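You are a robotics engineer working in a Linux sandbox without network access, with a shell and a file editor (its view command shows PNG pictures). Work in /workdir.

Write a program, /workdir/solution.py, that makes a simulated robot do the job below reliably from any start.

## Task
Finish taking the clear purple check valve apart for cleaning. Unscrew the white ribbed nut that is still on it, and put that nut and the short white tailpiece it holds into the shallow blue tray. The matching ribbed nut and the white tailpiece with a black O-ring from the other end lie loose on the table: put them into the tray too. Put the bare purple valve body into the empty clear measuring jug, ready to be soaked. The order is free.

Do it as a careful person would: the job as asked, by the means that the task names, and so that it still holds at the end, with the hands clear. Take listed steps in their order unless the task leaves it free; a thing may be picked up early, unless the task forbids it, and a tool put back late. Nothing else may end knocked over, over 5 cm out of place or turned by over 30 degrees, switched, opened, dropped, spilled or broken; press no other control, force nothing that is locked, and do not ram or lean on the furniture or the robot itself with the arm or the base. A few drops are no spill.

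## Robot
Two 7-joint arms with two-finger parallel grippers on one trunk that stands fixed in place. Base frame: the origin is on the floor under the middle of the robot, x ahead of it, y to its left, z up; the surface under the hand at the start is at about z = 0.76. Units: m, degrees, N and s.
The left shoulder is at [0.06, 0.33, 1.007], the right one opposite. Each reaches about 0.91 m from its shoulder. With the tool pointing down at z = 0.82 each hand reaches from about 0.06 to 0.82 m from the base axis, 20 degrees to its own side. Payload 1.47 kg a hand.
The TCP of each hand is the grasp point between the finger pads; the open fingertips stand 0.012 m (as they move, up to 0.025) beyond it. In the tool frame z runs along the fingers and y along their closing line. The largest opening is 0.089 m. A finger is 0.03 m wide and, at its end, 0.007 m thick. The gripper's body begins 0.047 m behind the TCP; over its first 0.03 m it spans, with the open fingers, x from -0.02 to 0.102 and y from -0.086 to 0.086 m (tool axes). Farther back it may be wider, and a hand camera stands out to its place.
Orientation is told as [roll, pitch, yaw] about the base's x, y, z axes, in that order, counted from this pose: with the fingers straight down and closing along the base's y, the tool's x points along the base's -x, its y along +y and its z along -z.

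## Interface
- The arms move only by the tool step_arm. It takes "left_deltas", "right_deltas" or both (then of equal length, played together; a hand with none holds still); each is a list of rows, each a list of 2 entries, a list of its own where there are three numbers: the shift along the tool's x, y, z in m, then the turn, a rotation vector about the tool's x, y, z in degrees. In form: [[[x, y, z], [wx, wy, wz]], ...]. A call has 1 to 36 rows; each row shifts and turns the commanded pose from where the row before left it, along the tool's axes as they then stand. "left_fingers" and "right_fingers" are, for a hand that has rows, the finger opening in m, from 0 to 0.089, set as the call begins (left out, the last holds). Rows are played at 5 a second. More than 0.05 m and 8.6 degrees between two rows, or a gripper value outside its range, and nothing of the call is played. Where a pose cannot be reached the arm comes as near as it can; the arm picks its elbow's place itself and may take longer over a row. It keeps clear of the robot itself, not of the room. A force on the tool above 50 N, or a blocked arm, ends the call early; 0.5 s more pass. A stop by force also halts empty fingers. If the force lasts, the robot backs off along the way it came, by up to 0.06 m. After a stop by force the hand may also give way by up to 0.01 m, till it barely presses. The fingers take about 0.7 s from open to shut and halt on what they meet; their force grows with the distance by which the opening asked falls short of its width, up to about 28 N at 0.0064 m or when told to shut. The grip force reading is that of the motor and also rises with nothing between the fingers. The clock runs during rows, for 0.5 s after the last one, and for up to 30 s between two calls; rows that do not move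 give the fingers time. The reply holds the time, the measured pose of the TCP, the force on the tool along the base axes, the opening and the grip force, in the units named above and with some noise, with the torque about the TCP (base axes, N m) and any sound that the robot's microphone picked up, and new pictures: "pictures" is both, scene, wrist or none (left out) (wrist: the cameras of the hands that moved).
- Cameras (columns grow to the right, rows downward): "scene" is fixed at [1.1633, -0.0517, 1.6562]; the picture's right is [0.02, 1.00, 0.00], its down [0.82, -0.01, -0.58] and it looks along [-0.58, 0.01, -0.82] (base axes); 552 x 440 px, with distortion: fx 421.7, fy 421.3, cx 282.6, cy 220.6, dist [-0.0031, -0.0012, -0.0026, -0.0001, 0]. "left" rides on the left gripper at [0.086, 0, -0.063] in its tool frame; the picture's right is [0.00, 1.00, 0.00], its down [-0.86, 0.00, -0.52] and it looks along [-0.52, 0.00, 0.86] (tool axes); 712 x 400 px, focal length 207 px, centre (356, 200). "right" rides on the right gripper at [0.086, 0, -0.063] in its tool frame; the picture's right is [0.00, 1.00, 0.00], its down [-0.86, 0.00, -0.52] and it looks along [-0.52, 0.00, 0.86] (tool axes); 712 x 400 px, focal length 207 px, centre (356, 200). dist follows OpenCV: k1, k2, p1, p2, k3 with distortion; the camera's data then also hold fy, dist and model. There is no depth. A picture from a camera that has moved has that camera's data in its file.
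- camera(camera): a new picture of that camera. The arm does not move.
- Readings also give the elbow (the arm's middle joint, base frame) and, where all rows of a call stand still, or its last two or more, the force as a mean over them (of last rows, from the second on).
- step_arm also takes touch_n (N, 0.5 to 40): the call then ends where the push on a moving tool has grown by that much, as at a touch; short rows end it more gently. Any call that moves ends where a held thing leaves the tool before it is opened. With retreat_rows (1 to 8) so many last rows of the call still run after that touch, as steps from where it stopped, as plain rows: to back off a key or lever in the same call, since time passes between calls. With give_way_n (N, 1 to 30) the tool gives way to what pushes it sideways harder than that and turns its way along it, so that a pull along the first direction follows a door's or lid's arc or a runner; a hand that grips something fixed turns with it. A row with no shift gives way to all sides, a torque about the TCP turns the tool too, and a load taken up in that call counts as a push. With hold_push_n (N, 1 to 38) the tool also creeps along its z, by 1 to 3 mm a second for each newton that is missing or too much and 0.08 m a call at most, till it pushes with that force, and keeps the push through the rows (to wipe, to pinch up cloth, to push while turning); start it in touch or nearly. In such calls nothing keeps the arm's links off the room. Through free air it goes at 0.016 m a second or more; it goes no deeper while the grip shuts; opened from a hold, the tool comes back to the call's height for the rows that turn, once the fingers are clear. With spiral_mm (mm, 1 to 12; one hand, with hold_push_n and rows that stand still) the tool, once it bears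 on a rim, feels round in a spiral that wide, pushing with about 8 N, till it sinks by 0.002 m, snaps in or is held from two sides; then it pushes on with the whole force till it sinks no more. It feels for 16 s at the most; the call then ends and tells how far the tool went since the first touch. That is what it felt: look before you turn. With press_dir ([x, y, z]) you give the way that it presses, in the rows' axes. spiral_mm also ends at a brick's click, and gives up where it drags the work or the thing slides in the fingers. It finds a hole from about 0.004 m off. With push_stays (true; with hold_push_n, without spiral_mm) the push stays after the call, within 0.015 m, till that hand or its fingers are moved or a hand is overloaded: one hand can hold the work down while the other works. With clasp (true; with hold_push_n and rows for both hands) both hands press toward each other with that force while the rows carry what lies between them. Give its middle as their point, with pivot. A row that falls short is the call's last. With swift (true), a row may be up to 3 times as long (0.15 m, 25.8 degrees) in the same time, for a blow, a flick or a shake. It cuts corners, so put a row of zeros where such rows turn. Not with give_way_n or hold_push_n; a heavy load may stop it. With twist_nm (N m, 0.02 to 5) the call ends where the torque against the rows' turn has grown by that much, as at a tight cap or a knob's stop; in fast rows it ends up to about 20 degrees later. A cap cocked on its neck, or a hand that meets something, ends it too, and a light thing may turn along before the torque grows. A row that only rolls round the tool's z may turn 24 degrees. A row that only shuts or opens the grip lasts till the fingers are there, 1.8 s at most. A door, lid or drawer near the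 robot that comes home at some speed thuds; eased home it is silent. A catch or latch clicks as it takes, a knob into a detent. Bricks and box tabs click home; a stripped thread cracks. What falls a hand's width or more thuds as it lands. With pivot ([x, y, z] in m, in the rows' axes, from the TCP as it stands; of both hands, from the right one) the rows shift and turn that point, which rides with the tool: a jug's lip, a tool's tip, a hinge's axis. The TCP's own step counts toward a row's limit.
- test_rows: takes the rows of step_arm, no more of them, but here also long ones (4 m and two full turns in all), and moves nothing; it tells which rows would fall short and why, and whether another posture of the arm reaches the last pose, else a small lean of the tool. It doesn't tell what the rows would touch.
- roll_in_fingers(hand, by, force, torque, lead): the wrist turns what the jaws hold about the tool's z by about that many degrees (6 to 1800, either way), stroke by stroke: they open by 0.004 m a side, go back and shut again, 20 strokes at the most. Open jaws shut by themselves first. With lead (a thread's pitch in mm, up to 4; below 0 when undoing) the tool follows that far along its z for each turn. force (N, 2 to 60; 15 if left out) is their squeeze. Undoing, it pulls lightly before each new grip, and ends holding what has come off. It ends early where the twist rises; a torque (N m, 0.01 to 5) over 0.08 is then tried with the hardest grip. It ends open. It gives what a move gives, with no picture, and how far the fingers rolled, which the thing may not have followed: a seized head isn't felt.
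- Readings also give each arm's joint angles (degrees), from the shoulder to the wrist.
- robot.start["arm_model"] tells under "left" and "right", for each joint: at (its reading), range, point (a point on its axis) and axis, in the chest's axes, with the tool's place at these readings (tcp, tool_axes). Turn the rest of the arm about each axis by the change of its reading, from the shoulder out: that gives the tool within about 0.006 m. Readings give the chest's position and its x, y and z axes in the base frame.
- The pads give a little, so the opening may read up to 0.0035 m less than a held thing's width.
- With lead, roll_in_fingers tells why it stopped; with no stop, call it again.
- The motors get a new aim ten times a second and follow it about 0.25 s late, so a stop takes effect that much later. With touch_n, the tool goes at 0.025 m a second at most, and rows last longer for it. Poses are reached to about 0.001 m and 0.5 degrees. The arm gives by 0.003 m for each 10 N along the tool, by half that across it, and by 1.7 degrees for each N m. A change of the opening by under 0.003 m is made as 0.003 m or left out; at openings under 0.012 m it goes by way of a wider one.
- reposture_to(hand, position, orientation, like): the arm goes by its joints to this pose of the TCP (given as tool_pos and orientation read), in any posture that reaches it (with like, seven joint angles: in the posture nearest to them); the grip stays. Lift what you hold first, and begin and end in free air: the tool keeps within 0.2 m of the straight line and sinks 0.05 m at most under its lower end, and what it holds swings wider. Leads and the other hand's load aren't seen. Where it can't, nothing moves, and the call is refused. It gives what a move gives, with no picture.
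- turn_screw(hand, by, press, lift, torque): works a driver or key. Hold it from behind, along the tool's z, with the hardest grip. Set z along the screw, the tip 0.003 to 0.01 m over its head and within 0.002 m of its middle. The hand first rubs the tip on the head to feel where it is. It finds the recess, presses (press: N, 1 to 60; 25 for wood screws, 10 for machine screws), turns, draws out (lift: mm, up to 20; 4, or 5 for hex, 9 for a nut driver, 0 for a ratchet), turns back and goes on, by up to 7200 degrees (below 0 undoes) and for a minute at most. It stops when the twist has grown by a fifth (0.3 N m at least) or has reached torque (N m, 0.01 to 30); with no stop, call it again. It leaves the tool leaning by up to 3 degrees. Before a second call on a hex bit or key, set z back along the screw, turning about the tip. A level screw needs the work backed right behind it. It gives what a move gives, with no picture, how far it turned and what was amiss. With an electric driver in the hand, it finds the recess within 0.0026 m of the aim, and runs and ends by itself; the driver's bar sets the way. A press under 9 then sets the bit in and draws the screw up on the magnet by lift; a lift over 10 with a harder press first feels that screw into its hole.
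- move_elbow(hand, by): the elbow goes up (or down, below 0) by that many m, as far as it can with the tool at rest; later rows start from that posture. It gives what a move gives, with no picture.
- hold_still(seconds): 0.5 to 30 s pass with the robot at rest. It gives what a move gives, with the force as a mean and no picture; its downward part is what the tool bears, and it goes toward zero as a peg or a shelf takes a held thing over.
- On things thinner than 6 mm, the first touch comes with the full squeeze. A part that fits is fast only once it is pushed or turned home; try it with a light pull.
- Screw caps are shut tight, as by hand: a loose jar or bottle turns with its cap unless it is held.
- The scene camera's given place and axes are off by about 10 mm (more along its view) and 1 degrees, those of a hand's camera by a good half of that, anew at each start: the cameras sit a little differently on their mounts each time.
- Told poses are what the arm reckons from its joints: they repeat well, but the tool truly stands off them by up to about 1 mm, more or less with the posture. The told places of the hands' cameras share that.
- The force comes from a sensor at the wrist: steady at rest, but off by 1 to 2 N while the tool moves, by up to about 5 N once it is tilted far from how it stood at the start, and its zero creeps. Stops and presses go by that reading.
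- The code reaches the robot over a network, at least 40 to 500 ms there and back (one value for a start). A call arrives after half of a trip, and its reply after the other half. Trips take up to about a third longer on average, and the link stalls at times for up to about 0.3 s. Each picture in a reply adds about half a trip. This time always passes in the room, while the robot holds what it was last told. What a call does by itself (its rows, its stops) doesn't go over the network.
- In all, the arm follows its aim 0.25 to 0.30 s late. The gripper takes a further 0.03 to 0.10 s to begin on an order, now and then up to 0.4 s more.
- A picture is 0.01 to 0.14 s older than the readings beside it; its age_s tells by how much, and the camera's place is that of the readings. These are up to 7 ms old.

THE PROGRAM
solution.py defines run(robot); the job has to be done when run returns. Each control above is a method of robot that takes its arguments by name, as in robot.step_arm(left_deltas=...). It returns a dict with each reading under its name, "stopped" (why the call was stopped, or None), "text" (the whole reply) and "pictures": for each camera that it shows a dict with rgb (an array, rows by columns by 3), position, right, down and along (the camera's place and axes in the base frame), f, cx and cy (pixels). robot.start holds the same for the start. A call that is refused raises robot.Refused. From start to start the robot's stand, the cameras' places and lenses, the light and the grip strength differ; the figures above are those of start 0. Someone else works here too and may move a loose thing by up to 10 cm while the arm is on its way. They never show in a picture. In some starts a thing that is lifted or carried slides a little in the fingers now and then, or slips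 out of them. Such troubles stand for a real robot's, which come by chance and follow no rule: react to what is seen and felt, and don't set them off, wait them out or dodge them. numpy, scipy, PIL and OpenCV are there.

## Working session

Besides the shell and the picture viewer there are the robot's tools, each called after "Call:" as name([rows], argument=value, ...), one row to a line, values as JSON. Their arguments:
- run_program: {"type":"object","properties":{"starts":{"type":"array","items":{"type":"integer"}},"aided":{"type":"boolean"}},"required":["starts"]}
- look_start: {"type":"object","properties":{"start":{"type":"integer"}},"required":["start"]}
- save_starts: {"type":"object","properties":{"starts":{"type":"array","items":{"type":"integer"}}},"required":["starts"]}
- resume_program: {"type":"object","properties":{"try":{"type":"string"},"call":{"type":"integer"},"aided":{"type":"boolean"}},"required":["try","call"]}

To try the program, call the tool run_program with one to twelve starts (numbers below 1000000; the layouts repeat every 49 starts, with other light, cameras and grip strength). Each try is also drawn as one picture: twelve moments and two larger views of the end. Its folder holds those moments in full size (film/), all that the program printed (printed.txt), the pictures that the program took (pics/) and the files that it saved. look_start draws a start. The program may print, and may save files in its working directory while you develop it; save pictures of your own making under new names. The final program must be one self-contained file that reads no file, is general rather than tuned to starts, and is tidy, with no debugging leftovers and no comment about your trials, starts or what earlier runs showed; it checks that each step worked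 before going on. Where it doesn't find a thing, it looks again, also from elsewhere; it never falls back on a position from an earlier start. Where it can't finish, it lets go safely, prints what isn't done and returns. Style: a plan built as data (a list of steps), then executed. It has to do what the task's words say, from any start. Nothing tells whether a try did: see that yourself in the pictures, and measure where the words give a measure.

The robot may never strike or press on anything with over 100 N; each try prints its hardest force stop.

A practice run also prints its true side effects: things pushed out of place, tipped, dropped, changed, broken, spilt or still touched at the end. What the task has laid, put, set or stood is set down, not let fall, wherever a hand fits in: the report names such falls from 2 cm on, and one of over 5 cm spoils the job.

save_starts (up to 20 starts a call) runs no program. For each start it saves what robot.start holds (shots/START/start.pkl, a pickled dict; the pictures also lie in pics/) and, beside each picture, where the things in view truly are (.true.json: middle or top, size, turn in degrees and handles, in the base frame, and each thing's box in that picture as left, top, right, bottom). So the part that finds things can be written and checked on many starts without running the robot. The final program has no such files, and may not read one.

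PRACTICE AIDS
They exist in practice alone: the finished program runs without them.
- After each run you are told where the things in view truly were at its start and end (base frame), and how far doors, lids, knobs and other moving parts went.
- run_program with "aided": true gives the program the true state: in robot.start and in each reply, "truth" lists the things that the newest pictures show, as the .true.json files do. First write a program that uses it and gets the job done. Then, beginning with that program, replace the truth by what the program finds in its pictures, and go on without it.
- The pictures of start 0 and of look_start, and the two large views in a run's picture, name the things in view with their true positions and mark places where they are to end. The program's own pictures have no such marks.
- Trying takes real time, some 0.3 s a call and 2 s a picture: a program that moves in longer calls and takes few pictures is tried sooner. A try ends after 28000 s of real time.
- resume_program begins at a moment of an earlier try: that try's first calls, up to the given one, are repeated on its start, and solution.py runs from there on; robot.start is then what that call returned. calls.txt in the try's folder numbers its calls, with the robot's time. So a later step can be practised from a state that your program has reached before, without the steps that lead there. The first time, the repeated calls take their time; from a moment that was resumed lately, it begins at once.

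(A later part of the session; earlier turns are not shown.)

```bash
cd /workdir/dev && cat p3_vision.py p4_find.py
```

```text
# ---------------------------------------------------------------- pictures

def chroma(rgb):
    """Log ratios red/green and blue/green, which shade does not change, and the green level."""
    smooth = cv2.GaussianBlur(rgb.astype(np.float32), (0, 0), 1.0)
    log = np.log(smooth + 8)
    return log[..., 0] - log[..., 1], log[..., 2] - log[..., 1], smooth[..., 1]


def table_tint(rgb):
    red, blue, green = chroma(rgb)
    bright = green > 0.75 * np.percentile(green, 85)
    return np.median(red[bright]), np.median(blue[bright])


class View:
    """A picture with its camera and, for each material, how much each pixel looks like it."""

    def __init__(self, picture, tint, mount):
        self.rgb = picture['rgb']
        self.focal, self.centre = picture['f'], np.array([picture['cx'], picture['cy']])
        self.told_p = np.array(picture['position'], float)
        self.told_R = Rot.from_matrix(np.column_stack([picture[k] for k in ('right', 'down', 'along')])).as_matrix()
        self.remount(mount)
        red, blue, green = chroma(self.rgb)
        table_level = np.percentile(green, 85)
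        red, blue, light = red - tint[0], blue - tint[1], green / table_level
        lit = ramp(light, 0.15, 0.3)
        soft_red, soft_blue = (cv2.GaussianBlur(c, (0, 0), 0.8) for c in (red, blue))
        self.maps = {
            'blue': ramp(blue - red, 0.25, 0.55) * ramp(-red, 0.08, 0.2),
            'purple': ramp(blue, 0.07, 0.2) * ramp(red, -0.16, -0.06) * ramp(light, 0.08, 0.16),
            'white': ramp(soft_blue, 0.008, 0.03) * ramp(-blue, -0.2, -0.11) * ramp(soft_red, -0.06, -0.02) * lit,
            'clear': ramp(-cv2.GaussianBlur(red, (0, 0), 1.5), 0.004, 0.018) * ramp(red, -0.15, -0.09) * lit,
            'table': ramp(-np.hypot(soft_red, soft_blue), -0.035, -0.02) * ramp(light, 0.45, 0.6),
            'red': ramp(red, 0.3, 0.5) * ramp(self.rgb[..., 0].astype(np.float32), 30, 60),
        }
        self.grey = cv2.GaussianBlur(self.rgb.astype(np.float32).mean(2), (0, 0), 0.6) / table_level
        self.light = light
        dark = ((light < 0.24) & (blue < 0.15)).astype(np.uint8)
        labels = cv2.connectedComponents(cv2.morphologyEx(dark, cv2.MORPH_OPEN, np.ones((7, 7))))[1]
        foot = int(0.86 * len(light))
        fingers = (np.isin(labels, labels[foot:]) & (labels > 0)).astype(np.uint8)
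        self.open = 1 - cv2.dilate(fingers, np.ones((7, 7))).astype(np.float32)
        self.open[foot:] = 0

    def remount(self, mount):
        """Set the camera's true place from the told one and the mount's error (shift, turn)."""
        self.p = self.told_p + self.told_R @ mount[:3]
        self.R = self.told_R @ turn(mount[3:])

    def project(self, points):
        local = (points - self.p) @ self.R
        return self.centre + self.focal * local[..., :2] / np.maximum(local[..., 2:], 0.005)

    def on_plane(self, pixels, z):
        """Where the pixels' rays meet the level plane z; far away for rays that miss it."""
        xy = (np.asarray(pixels, float) - self.centre) / self.focal
        rays = np.concatenate([xy, np.ones_like(xy[..., :1])], -1) @ self.R.T
        return self.p + rays * ((z - self.p[2]) / np.minimum(rays[..., 2:], -1e-3))

    def beside(self, things):
        """One where the picture shows neither the fingers nor these things, else zero."""
        mask = self.open.copy()
        for thing in things:
            if ((thing.points() - self.p) @ self.R[:, 2]).min() > 0.01:
                for section in thing.shape.sections:
                    hull = cv2.convexHull(np.round(self.project(thing.place(section.points))).astype(np.int32))
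                    cv2.fillConvexPoly(mask, hull, 0.0)
        return mask

    def at(self, image, points):
        """The image's values where the points show; zero outside the picture."""
        return sample(image, self.project(points)) * ((points - self.p) @ self.R[:, 2] > 0.01)

    def shows(self, point):
        return self.at(self.open, point[None])[0] > 0.9


def sample(image, pixels):
    """Bilinear samples; zero outside the picture. A pixel's middle lies at half-integer coordinates."""
    flat = (pixels.reshape(-1, 2) - 0.5).astype(np.float32)
    count = len(flat)
    block = np.resize(flat.clip(-9999, 9999), (count // 256 + 1, 256, 2))
    return cv2.remap(image, block, None, cv2.INTER_LINEAR).ravel()[:count].reshape(pixels.shape[:-1])


# ---------------------------------------------------------------- fitting shapes to pictures

Edge = namedtuple('Edge', 'points normals kind')
BLOOM = {'blue': 0.55, 'purple': 0.4}  # pixels by which the bright table eats into a dark outline


def edges_of(thing, view, count=90):
    """The thing's outline and bores in the view, as points in its own axes with outward picture normals."""
    hulls = []
    for section in thing.shape.sections:
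        pixels = view.project(thing.place(section.points))
        order = cv2.convexHull(pixels.astype(np.float32), returnPoints=False)[:, 0]
        corners = pixels[order]
        sides = np.roll(corners, -1, 0) - corners
        lengths = np.maximum(np.linalg.norm(sides, axis=1), 1e-6)
        hulls.append((section, order, corners, lengths, sides[:, ::-1] * [1, -1] / lengths[:, None]))
    spacing = max(1.5, max(h[3].sum() for h in hulls) / count)
    edges = []
    for section, order, corners, lengths, normals in hulls:
        ends = np.cumsum(lengths)
        stations = np.arange(spacing / 2, ends[-1], spacing)
        side = np.searchsorted(ends, stations)
        share = (1 - (ends[side] - stations) / lengths[side])[:, None]
        points = section.points[order[side]] * (1 - share) + section.points[np.roll(order, -1)[side]] * share
        pixels = view.project(thing.place(points)) + normals[side] * 0.7
        keep = np.ones(len(points), bool)
        for other, _, other_corners, _, other_normals in hulls:
            if other is not section:
                keep &= (pixels @ other_normals.T - (other_corners * other_normals).sum(1)).max(1) > 0
        edges.append(Edge(points[keep], normals[side][keep], section.material))
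    for bore in thing.shape.bores:
        face = thing.p + thing.axis * bore.z
        if bore.facing * thing.axis @ unit(view.p - face) > 0.3:
            points = circle(bore.z, bore.radius, count // 2)
            pixels = view.project(thing.place(points))
            normals = (np.roll(pixels, -1, 0) - np.roll(pixels, 1, 0))[:, ::-1] * [1, -1]
            normals /= np.maximum(np.linalg.norm(normals, axis=1, keepdims=True), 1e-6)
            normals *= np.sign(((pixels - pixels.mean(0)) * normals).sum(1))[:, None]
            edges.append(Edge(points, normals, 'bore'))
    return [e for e in edges if len(e.points)]


def edge_strength(view, kind, pixels, normals):
    """How much the picture looks like this kind of edge at the pixels, from 0 to 1."""
    def across(image, offset):
        return sample(image, pixels + normals * offset)

    slope = across(view.grey, 0.75) - across(view.grey, -0.75)
    if kind == 'bore':
        strength = np.tanh(np.maximum(slope, 0) / 0.2) * ramp(across(view.light, 1.5), 0.35, 0.6)
    else:
        material = view.maps[kind]
        inside = (across(material, -1.5) + across(material, -3.0)) / 2
        outside = (across(material, 1.5) + across(material, 3.0)) / 2
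        sharp = np.tanh(np.abs(slope) / (0.4 if kind in ('blue', 'purple') else 0.12))
        strength = np.maximum(inside - outside, 0) * (0.4 + 0.3 * sharp) + 0.3 * sharp * np.sqrt(inside)
    return strength


Match = namedtuple('Match', 'view points normals targets weights')


def match_edges(thing, view, reach):
    """For each point of the thing's edges, the best edge in the picture within reach pixels."""
    offsets = np.linspace(-reach, reach, 2 * min(int(2 * reach), 30) + 1)
    found = []
    for edge in edges_of(thing, view):
        pixels = view.project(thing.place(edge.points))
        probes = pixels[:, None] + edge.normals[:, None] * offsets[:, None]
        strength = edge_strength(view, edge.kind, probes, edge.normals[:, None])
        best = (strength * (1 - 0.4 * (offsets / reach) ** 2)).argmax(1).clip(1, len(offsets) - 2)
        a, b, c = (strength[np.arange(len(best)), best + k] for k in (-1, 0, 1))
        between = np.clip((a - c) / np.minimum(2 * (a - 2 * b + c), -1e-6), -0.5, 0.5)
        offset = offsets[best] + between * (offsets[1] - offsets[0]) + BLOOM.get(edge.kind, 0.0)
        targets = pixels + edge.normals * offset[:, None]
        in_sight = np.minimum(sample(view.open, targets + 3 * edge.normals), sample(view.open, targets - 3 * edge.normals))
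        found.append((edge.points, edge.normals, targets, ramp(b, 0.1, 0.6) * (in_sight > 0.9)))
    return Match(view, *(np.concatenate(x) for x in zip(*found)))


def misses(thing, match):
    return ((match.view.project(thing.place(match.points)) - match.targets) * match.normals).sum(1)


def robust_step(residuals, weights, scales, tolerance, pull=None):
    """One reweighted Gauss-Newton step; scales are the parameters' plausible sizes, pull their present offsets."""
    r = residuals(np.zeros(len(scales)))
    J = np.column_stack([(residuals(d) - r) * 1000 for d in np.diag(scales) / 1000])
    x = np.zeros(len(scales))
    pull = x if pull is None else pull / scales
    for _ in range(4):
        w = weights / (1 + ((r + J @ x) / tolerance) ** 2) ** 2
        x = -np.linalg.solve(J.T @ (J * w[:, None]) + np.eye(len(x)), J.T @ (w * r) + pull)
    return x * scales


SLIDE = np.eye(6)[[0, 1]] * 0.01
SLIDE_AND_TURN = np.vstack([SLIDE, np.eye(6)[5] * 0.2])
ANY_WAY = np.diag([0.01, 0.01, 0.01, 0.2, 0.2, 0.2])


def fit(thing, views, freedoms, reaches=(8, 5, 3, 2)):
    """Move the thing along the freedoms (rows of shift and turn) till its edges lie on the pictures'."""
    for reach in reaches:
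        matches = [match_edges(thing, view, reach) for view in views]
        step = robust_step(lambda x: np.concatenate([misses(thing.shifted(x @ freedoms), m) for m in matches]),
                           np.concatenate([m.weights for m in matches]), np.ones(len(freedoms)), reach * 0.6)
        thing = thing.shifted(step @ freedoms)
    thing.score = float(np.mean([support(thing, view) for view in views]))
    return thing


def support(thing, view):
    """The share of the thing's edges, where in sight, that the picture bears out."""
    total = seen = count = 0.0
    for edge in edges_of(thing, view):
        pixels = view.project(thing.place(edge.points))
        probes = pixels[:, None] + edge.normals[:, None] * np.array([-0.8, 0, 0.8])[:, None]
        strength = edge_strength(view, edge.kind, probes, edge.normals[:, None]).max(1)
        in_sight = sample(view.open, pixels) > 0.9
        total, seen, count = total + (ramp(strength, 0.1, 0.6) * in_sight).sum(), seen + in_sight.sum(), count + len(pixels)
    return total / max(seen, 0.5 * count, 1)


MOUNT_SPREAD = np.array([0.006, 0.006, 0.01, 0.012, 0.012, 0.012])


def calibrate(views, tray):
    """The error of a hand camera's mount, from several views of the tray, and the tray's place."""
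    mount = np.zeros(6)
    for reach in (20, 14, 9, 5, 3, 2, 2):
        for view in views:
            view.remount(mount)
        matches = [match_edges(tray, view, reach) for view in views]

        def residuals(x):
            for view in views:
                view.remount(mount + x[:6])
            return np.concatenate([misses(tray.shifted(x[6:] @ SLIDE_AND_TURN), m) for m in matches])

        step = robust_step(residuals, np.concatenate([m.weights for m in matches]) * 0.5,
                           np.r_[MOUNT_SPREAD, np.ones(3)], reach * 0.6, np.r_[mount, np.zeros(3)])
        mount, tray = mount + step[:6], tray.shifted(step[6:] @ SLIDE_AND_TURN)
    for view in views:
        view.remount(mount)
    tray.score = min(support(tray, view) for view in views)
    return mount, tray




# ---------------------------------------------------------------- finding things

def in_tray(tray, p):
    return tray is not None and bool((np.abs((p - tray.p) @ tray.R)[:2] < TRAY_INSIDE).all())


def reaches_for(view, p, *lengths):
    """Search ranges in pixels for these lengths at p."""
    return [max(length * view.focal / np.linalg.norm(p - view.p), 2.0) for length in lengths]


def peaks(view, likeness, centre, reach, inner, outer, least):
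    """Places within reach, level with centre, round which a band between two radii shows the likeness; best first."""
    cell = 0.003
    grid = level_grid(centre, reach + outer, cell)
    span = np.arange(-int(outer / cell), int(outer / cell) + 1) * cell
    radii = np.hypot(*np.meshgrid(span, span))
    band = ((radii >= inner) & (radii <= outer)).astype(np.float32)
    share = cv2.GaussianBlur(cv2.filter2D(view.at(likeness, grid), -1, band / band.sum()), (0, 0), 1.0)
    tops = (share == ndimage.maximum_filter(share, 7)) & (share > least)
    return [p for p in grid[tops][np.argsort(-share[tops])] if apart(p, centre) < reach]


def best_of(things):
    return max((thing for thing in things if thing is not None), key=lambda thing: thing.score, default=None)


def sure(thing, least):
    return thing if thing is not None and thing.score > least else None


def best_fit(guesses, view, freedoms, reaches):
    """The guess that fits best; only the more promising ones are fitted to the end."""
    rough = sorted((fit(guess, [view], freedoms, reaches[:2]) for guess in guesses), key=lambda thing: -thing.score)
    return best_of(fit(guess, [view], freedoms, reaches[1:]) for guess in rough[:3])


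def refit(thing, view):
    """The thing where the view shows it, if it has moved little and rests as it did."""
    freedoms = SLIDE if thing.tilt < 3 and thing.shape is not TRAY else SLIDE_AND_TURN
    return fit(thing, [view], freedoms, reaches_for(view, thing.p, 0.008, 0.005, 0.003, 0.002))


def with_lean(thing, view):
    """The thing as it is, or leaning on something if that fits clearly better."""
    reaches = reaches_for(view, thing.p, 0.005, 0.004, 0.003, 0.002, 0.002)
    raised = [thing.shifted(np.r_[unit(view.p - thing.p) * 0.008, level(heading) * 0.3]) for heading in range(0, 360, 90)]
    leaning = best_fit([thing] + raised, view, ANY_WAY, reaches)
    rests = abs(leaning.bottom() - TABLE_Z - 0.008) < 0.014
    better = leaning.score > thing.score + 0.06 and angle_between(leaning.axis, thing.axis) > 5
    return leaning if rests and better else thing


def find_tray(view):
    """The tray, its length and place guessed from the box round each blue patch."""
    count, labels = cv2.connectedComponents(cv2.dilate((view.maps['blue'] > 0.6).astype(np.uint8), np.ones((3, 3))))
    sizes = np.bincount(labels.ravel())
    guesses = []
    for label in 1 + np.argsort(-sizes[1:])[:4]:
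        points = view.on_plane(np.argwhere(labels == label)[:, ::-1] + 0.5, TABLE_Z + 0.012)
        if sizes[label] > 150 and np.linalg.norm(points - view.p, axis=1).max() < 1.1:
            centre, _, angle = cv2.minAreaRect((points[:, :2] * 1000).astype(np.float32))
            guesses += [Thing(TRAY, at_height(np.array(centre) / 1000, TABLE_Z), spin(angle + more)) for more in (0, 90)]
    tray = best_of(fit(guess, [view], SLIDE_AND_TURN, (14, 8, 5, 3, 2)) for guess in guesses)
    if tray:  # an uncalibrated camera shows it a little too large or too small
        tray.score = fit(tray, [view], ANY_WAY[[0, 1, 2, 5]]).score
    return tray


def ring_at(view, p, floor):
    """The nut or tailpiece that best explains the picture at p, upright or on its side."""
    reaches = reaches_for(view, p, 0.01, 0.005, 0.003, 0.002)
    ring = best_fit([Thing.along(shape, at_height(p, floor + shape.half_length), UP * sign)
                     for shape in (NUT, TAILPIECE) for sign in (1, -1)], view, SLIDE, reaches)
    if ring.score > 0.8:
        return ring
    lying = best_fit([Thing.along(shape, at_height(p, floor + height), level(heading) - UP * dip)
                      for shape, height, dip in ((NUT, 0.0315, 0.0), (TAILPIECE, 0.023, 0.13))
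                      for heading in range(0, 360, 45)], view, SLIDE_AND_TURN, reaches)
    lying.score *= ramp(view.at(view.maps['white'], lying.place(lying.shape.points * 0.6)).mean(), 0.2, 0.7)
    return lying if lying.score > ring.score + 0.05 else ring


def find_rings(view, centre, reach, tray, known):
    """The nuts and tailpieces within reach of centre, other than the known things; best first."""
    white = view.maps['white'] * view.beside(known)
    found = [ring_at(view, p, TABLE_Z + TRAY_FLOOR * in_tray(tray, p))
             for p in peaks(view, white, at_height(centre, TABLE_Z + 0.028), reach, 0.012, 0.03, 0.12)[:16]]
    rings = []
    for ring in sorted(found, key=lambda thing: -thing.score):
        if ring.score > 0.58 and all(other.distance(ring.p) > 0.008 for other in known + rings):
            rings.append(ring)
    return rings


def find_valve(view, shapes, centre, reach):
    found = []
    for p in peaks(view, view.maps['purple'] * view.open, at_height(centre, TABLE_Z + 0.035), reach, 0, 0.05, 0.04)[:2]:
        reaches = reaches_for(view, p, 0.025, 0.012, 0.006, 0.003, 0.002)
        for shape in shapes:
            standing = [Thing.along(shape, at_height(view.on_plane(view.project(p), TABLE_Z + z), TABLE_Z + shape.half_length))
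                        for z in (0.05, 0.08, 0.11)]
            found.append(best_fit(standing, view, SLIDE, reaches))
            if shape in (VALVE, BODY):
                lying = [Thing.along(shape, at_height(p, TABLE_Z + 0.031), level(heading)) for heading in range(0, 360, 30)]
                found.append(best_fit(lying, view, SLIDE_AND_TURN, reaches))
    return sure(best_of(found), 0.45)


def find_jug(view, centre, reach):
    """The jug; its tint is strongest where its far side shows, so guesses also lie nearer to the camera."""
    places = peaks(view, view.maps['clear'] * view.open, at_height(centre, TABLE_Z + 0.03), reach, 0, 0.045, 0.25)[:10]
    guesses = [Thing.along(JUG, at_height(p, TABLE_Z) + unit((view.p - p) * FLAT) * nearer)
               for p in places for nearer in (0.0, 0.03, 0.06, 0.09)]
    return sure(best_fit(guesses, view, SLIDE, reaches_for(view, places[0], 0.025, 0.012, 0.008, 0.005)), 0.3) if places else None


def find_signs(view, centre, reach):
    """Red things that stand about, to be kept clear of."""
    places = peaks(view, view.maps['red'], at_height(centre, TABLE_Z + 0.045), reach, 0, 0.045, 0.2)
    return [Thing.along(SIGN, at_height(p, TABLE_Z)) for p in places]
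```

```bash
cd /workdir/dev && cat p5_arms.py
```

```text
# ---------------------------------------------------------------- arms

FULL_OPENING = 0.089
STRAIGHT_DOWN = np.diag([-1.0, 1.0, -1.0])  # the tool's axes where roll, pitch and yaw read zero
CAMERA_PLACE, CAMERA_AXIS = np.array([0.086, 0.0, -0.063]), unit([-0.52, 0.0, 0.86])
PASSING_GAP, WORKING_GAP, TOUCH = 0.012, 0.0005, 5.0

Way = namedtuple('Way', 'cost stops opening')  # the hand travels to the first stop; the others follow in straight lines
Posture = namedtuple('Posture', 'pose joints')


class Kinematics:
    """Forward and inverse kinematics of one arm, from the model that the robot tells; angles in radians."""

    def __init__(self, start, hand):
        model, axes, origin = start['arm_model'][hand], np.array(start['chest axes']).T, start['chest position']
        self.at = np.radians(model['at'])
        self.low, self.high = (np.radians(model['range']) + np.radians([3, -3])).T
        self.points = np.array(model['point']) @ axes.T + origin
        self.axes = np.array([unit(axes @ axis) for axis in model['axis']])
        self.tool = Pose(axes @ model['tcp'] + origin, Rot.from_matrix(axes @ np.array(model['tool_axes']).T).as_matrix())

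    def chain(self, joints):
        """The tool's pose, and a point on each joint's axis with that axis."""
        turns = Rot.from_rotvec(self.axes * (joints - self.at)[:, None]).as_matrix()
        R, shift = np.eye(3), np.zeros(3)
        points, axes = np.zeros((7, 3)), np.zeros((7, 3))
        for i in range(7):
            points[i], axes[i] = R @ self.points[i] + shift, R @ self.axes[i]
            R = R @ turns[i]
            shift = points[i] - R @ self.points[i]
        return Pose(R @ self.tool.p + shift, R @ self.tool.R), points, axes

    def solve(self, pose, joints):
        """Joint angles near the given ones that reach the pose, or None."""
        for _ in range(25):
            tool, points, axes = self.chain(joints)
            error = np.r_[pose.p - tool.p, 0.2 * rotvec_of(pose.R @ tool.R.T)]
            if np.linalg.norm(error) < 0.0005:
                return joints
            J = np.vstack([np.cross(axes, tool.p - points).T, 0.2 * axes.T])
            for _ in range(2):
                step = J.T @ np.linalg.solve(J @ J.T + 1e-4 * np.eye(6), error)
                J[:, ((joints <= self.low) & (step < 0)) | ((joints >= self.high) & (step > 0))] = 0
            joints = np.clip(joints + step * min(1, 0.4 / max(np.abs(step).max(), 1e-9)), self.low, self.high)
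        return None

    def roll_of(self, joints):
        """How many degrees the last joint stands rolled about the tool's z."""
        return np.degrees(joints[6]) * np.sign(self.axes[6] @ self.tool.R[:, 2])

    def balls(self, joints):
        """Balls (x, y, z, radius) that fill the forearm and the wrist."""
        _, points, axes = self.chain(joints)
        to_elbow = axes[4] * np.sign(axes[4] @ (points[3] - points[4]))
        centres = [points[4] + to_elbow * back for back in (0.07, 0.14, 0.21, 0.28)]
        centres += [points[5] + axes[5] * aside for aside in (-0.03, 0.03)]
        return np.column_stack([centres, np.full(6, 0.048)])


def fingertip(opening):
    """How far the fingers reach beyond the TCP."""
    return float(np.interp(opening, [0, 0.04, 0.061, 0.075, 0.089], [0.025, 0.0235, 0.020, 0.0168, 0.012]))


def hand_balls(pose, opening):
    """Balls (x, y, z, radius) that fill the fingers, the gripper's body and the camera."""
    finger = ((0.0035, 0.0035, 0.0035), (0.011, 0.0035, 0.0035), (0.019, 0.0035, 0.0035), (0.028, 0.005, 0.005),
              (0.038, 0.008, 0.008), (0.05, 0.013, 0.012), (0.064, 0.019, 0.015))  # behind the tip, outside the pad, radius
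    balls = [(across * (0.015 - radius), side * (opening / 2 + outside), fingertip(opening) - behind, radius)
             for behind, outside, radius in finger for side in (1, -1) for across in (1, 0, -1)]
    balls += [(0, 0, z, 0.04) for z in (-0.087, -0.125, -0.165, -0.205, -0.25)]
    balls += [(x, side * y, z, 0.025) for x, y, z in ((0.08, 0.02, -0.072), (0, 0.05, -0.08), (-0.03, 0.015, -0.095)) for side in (1, -1)]
    balls = np.array(balls)
    return np.column_stack([balls[:, :3] @ pose.R.T + pose.p, balls[:, 3]])


def twist_between(start, goal):
    """The roll about the tool's z, in degrees, that is left once that axis has swung to the goal's."""
    rest = (turn(swing(start.R[:, 2], goal.R[:, 2])) @ start.R).T @ goal.R
    return heading_of(rest[:, 0])


def poses_between(start, goal, twist, step=0.04):
    swung = swing(start.R[:, 2], goal.R[:, 2])
    count = int(max(np.linalg.norm(goal.p - start.p) / step, np.hypot(np.degrees(np.linalg.norm(swung)), twist) / 8)) + 1
    return [Pose(start.p + (goal.p - start.p) * share, turn(swung * share) @ start.R @ spin(twist * share))
            for share in np.arange(1, count + 1) / count]


def same_pose(a, b, shift, degrees):
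    return np.linalg.norm(a.p - b.p) < shift and np.linalg.norm(rotvec_of(a.R.T @ b.R)) < np.radians(degrees)


class Arm:
    """One arm: its readings, its camera, what it holds, and moves that keep clear of what is on the bench."""

    def __init__(self, robot, hand, bench):
        self.robot, self.hand, self.bench = robot, hand, bench
        self.side = 1 if hand == 'left' else -1
        self.kinematics = Kinematics(robot.start, hand)
        self.shoulder = self.kinematics.points[0]
        self.parking = Pose(np.array([0.3, 0.4 * self.side, 1.1]), tool_axes(-60 * self.side))
        self.tint, self.mount = table_tint(robot.start['pictures'][hand]['rgb']), np.zeros(6)
        self.calibrated, self.other, self.held, self.held_width = False, None, None, 0.0
        self.read(robot.start)

    def read(self, reply):
        R = Rot.from_euler('xyz', reply[f'{self.hand}_orientation'], degrees=True).as_matrix() @ STRAIGHT_DOWN
        pose = Pose(np.array(reply[f'{self.hand}_tool_pos']), R)
        if self.held:
            self.held.move_to(carried(self.held, self.pose, pose))
        self.pose, self.width = pose, reply[f'{self.hand}_gripper_width']
        self.joints = np.radians(reply[f'{self.hand}_joint angles'])

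    def view(self):
        return View(self.robot.camera(camera=self.hand)['pictures'][self.hand], self.tint, self.mount)

    def azimuth(self, p):
        return heading_of(p - self.shoulder)

    # plain moves

    def play(self, rows, opening=None, touch=None):
        """Play the rows and tell whether a touch ended them; any other stop, and a lost load, is trouble."""
        opening = opening and min(opening, FULL_OPENING)
        options = {name: value for name, value in ((f'{self.hand}_fingers', opening), ('touch_n', touch)) if value is not None}
        for first in range(0, len(rows), 36):
            reply = self.robot.step_arm(**{f'{self.hand}_deltas': rows[first:first + 36]}, **options)
            stopped = reply['stopped'] or ''
            self.read(reply)
            self.other.read(reply)
            for arm in (self, self.other):
                if arm.held and (abs(arm.width - arm.held_width) > 0.009 or arm is self and 'left the tool' in stopped):
                    lost, arm.held = arm.held, None
                    self.bench.forget(lost)
                    raise Trouble(f'the {lost.shape.name} slipped out of the fingers')
            if touch and 'was asked' in stopped:
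                return True
            if stopped:
                raise Trouble(f'the {self.hand} arm was stopped: {stopped}')
        return False

    def follow(self, poses, opening=None, touch=None):
        rows = [[(a.R.T @ (b.p - a.p)).tolist(), np.degrees(rotvec_of(a.R.T @ b.R)).tolist()]
                for a, b in zip([self.pose] + poses, poses)]
        touched = self.play(rows, opening, touch)
        if not touched and not same_pose(self.pose, poses[-1], 0.008, 5):
            raise Trouble(f'the {self.hand} arm fell short of its aim')
        return touched

    def move(self, goal, step=0.02, touch=None):
        """Go straight to the goal; tell whether a touch ended the move."""
        return self.follow(poses_between(self.pose, goal, twist_between(self.pose, goal), step), touch=touch)

    def roll(self, degrees, shift, per_row):
        """Roll about the tool's z while shifting by so much in the base frame."""
        count = int(np.ceil(abs(degrees) / per_row))
        self.follow([Pose(self.pose.p + shift * share, self.pose.R @ spin(degrees * share))
                     for share in np.arange(1, count + 1) / count])

    def set_fingers(self, opening):
        self.play([[[0, 0, 0], [0, 0, 0]]], opening)

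    def close_on(self, width):
        self.set_fingers(0.0)
        if abs(self.width - width) > 0.008:
            raise Trouble(f'the {self.hand} fingers closed to {self.width:.3f} m instead of {width:.3f} m')

    def hold(self, thing):
        self.held, self.held_width = thing, self.width

    def let_go(self, wider):
        """Open the fingers by so much and back away: up, or the way they came if they point level."""
        self.held = None
        if self.width > 0.01:
            self.set_fingers(self.width + wider)
        fingers = self.pose.R[:, 2]
        self.move(moved(self.pose, (UP if fingers[2] < -0.25 else -fingers) * 0.055))

    # planned moves

    def balls(self):
        return np.vstack([hand_balls(self.pose, self.width), self.kinematics.balls(self.joints)])

    def room(self, posture, opening, ignoring=()):
        """The least distance of the arm and its load from the table, the other arm and the things not ignored."""
        balls = [hand_balls(posture.pose, opening)]
        if posture.joints is not None:
            balls.append(self.kinematics.balls(posture.joints))
        if self.held:
            points = carried(self.held, self.pose, posture.pose).points()[::2]
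            balls.append(np.column_stack([points, np.zeros(len(points))]))
        centres, radii = np.vstack(balls)[:, :3], np.vstack(balls)[:, 3]
        others = self.other.balls()
        gaps = [centres[:, 2] - TABLE_Z, (cdist(centres, others[:, :3]) - others[:, 3]).min(1)]
        gaps += [thing.distance(centres) for thing in self.bench.obstacles()
                 if thing is not self.held and thing not in ignoring and thing.shape not in ignoring]
        return float((np.min(gaps, axis=0) - radii).min())

    def trace(self, start, goal):
        """The postures along a straight move, rolling the way round that suits the wrist; None if out of reach."""
        twist = twist_between(start.pose, goal)
        wrist = self.kinematics.roll_of(start.joints) + wrapped(self.azimuth(goal.p) - self.azimuth(start.pose.p))
        for twist in sorted((twist, twist - 360, twist + 360), key=lambda degrees: abs(wrist + degrees)):
            postures = [start]
            if abs(wrist + twist) < 240:
                for pose in poses_between(start.pose, goal, twist):
                    postures.append(Posture(pose, self.kinematics.solve(pose, postures[-1].joints)))
                    if postures[-1].joints is None:
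                        break
                else:
                    return postures[1:]
        return None

    def reaches(self, goal):
        return self.trace(Posture(self.pose, self.joints), goal) is not None

    def clear_legs(self, start, goals, opening, gap, ignoring=()):
        """Straight moves through the goals, if all are within reach and keep the gap; else None."""
        legs = []
        for goal in goals:
            if goal is goals[-1] or not same_pose(start.pose, goal, 0.003, 2):
                leg = self.trace(start, goal)
                if leg is None or any(self.room(posture, opening, ignoring) < gap for posture in leg):
                    return None
                legs.append(leg)
                start = leg[-1]
        return legs

    def routes(self, goal):
        """Lists of waypoints that end at the goal, the lower routes first."""
        start = self.pose
        yield [goal]
        yield [moved(start, (goal.p - start.p) * FLAT * 0.45), goal]
        for rise in (0.0, 0.03, 0.07, 0.13, 0.2):
            z = max(start.p[2], goal.p[2]) + rise
            yield [Pose(at_height(start.p, z), start.R), Pose(at_height(goal.p, z), goal.R), goal]

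    def take(self, ways, what, ignoring=()):
        """Travel to the first stop of the best way that is clear and within reach, and return that way."""
        start = Posture(self.pose, self.joints)
        gap = min(PASSING_GAP, self.room(start, self.width) - 0.003)
        rated = [(way, self.room(Posture(way.stops[-1], None), way.opening, ignoring)) for way in ways]
        rated = [(way.cost + 200 * max(0.0, 0.006 - room), way) for way, room in rated if room > WORKING_GAP]
        for _, way in sorted(rated, key=lambda pair: pair[0])[:150]:
            first = way.stops[0]
            if self.room(Posture(first, None), way.opening) < PASSING_GAP or not self.reaches(first):
                continue
            legs = next(filter(None, (self.clear_legs(start, route, way.opening, gap) for route in self.routes(first))), None)
            if legs and self.clear_legs(legs[-1][-1], way.stops[1:], way.opening, WORKING_GAP, ignoring) is not None:
                for leg in legs:
                    self.follow([posture.pose for posture in leg], None if self.held else way.opening)
                return way
        raise Trouble(f'the {self.hand} arm has no clear way to {what}')

    def park(self):
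        """Go out of the way, and unwind a shoulder that has come far round."""
        if not same_pose(self.pose, self.parking, 0.02, 10):
            self.take([Way(0, [self.parking], FULL_OPENING)], 'its parking place')
        if np.abs(self.joints - self.kinematics.at)[:3].max() > np.radians(100):
            angles = Rot.from_matrix(self.parking.R @ STRAIGHT_DOWN).as_euler('xyz', degrees=True)
            self.read(self.robot.reposture_to(hand=self.hand, position=self.parking.p.tolist(), orientation=angles.tolist(),
                                              like=np.degrees(self.kinematics.at).tolist()))
```

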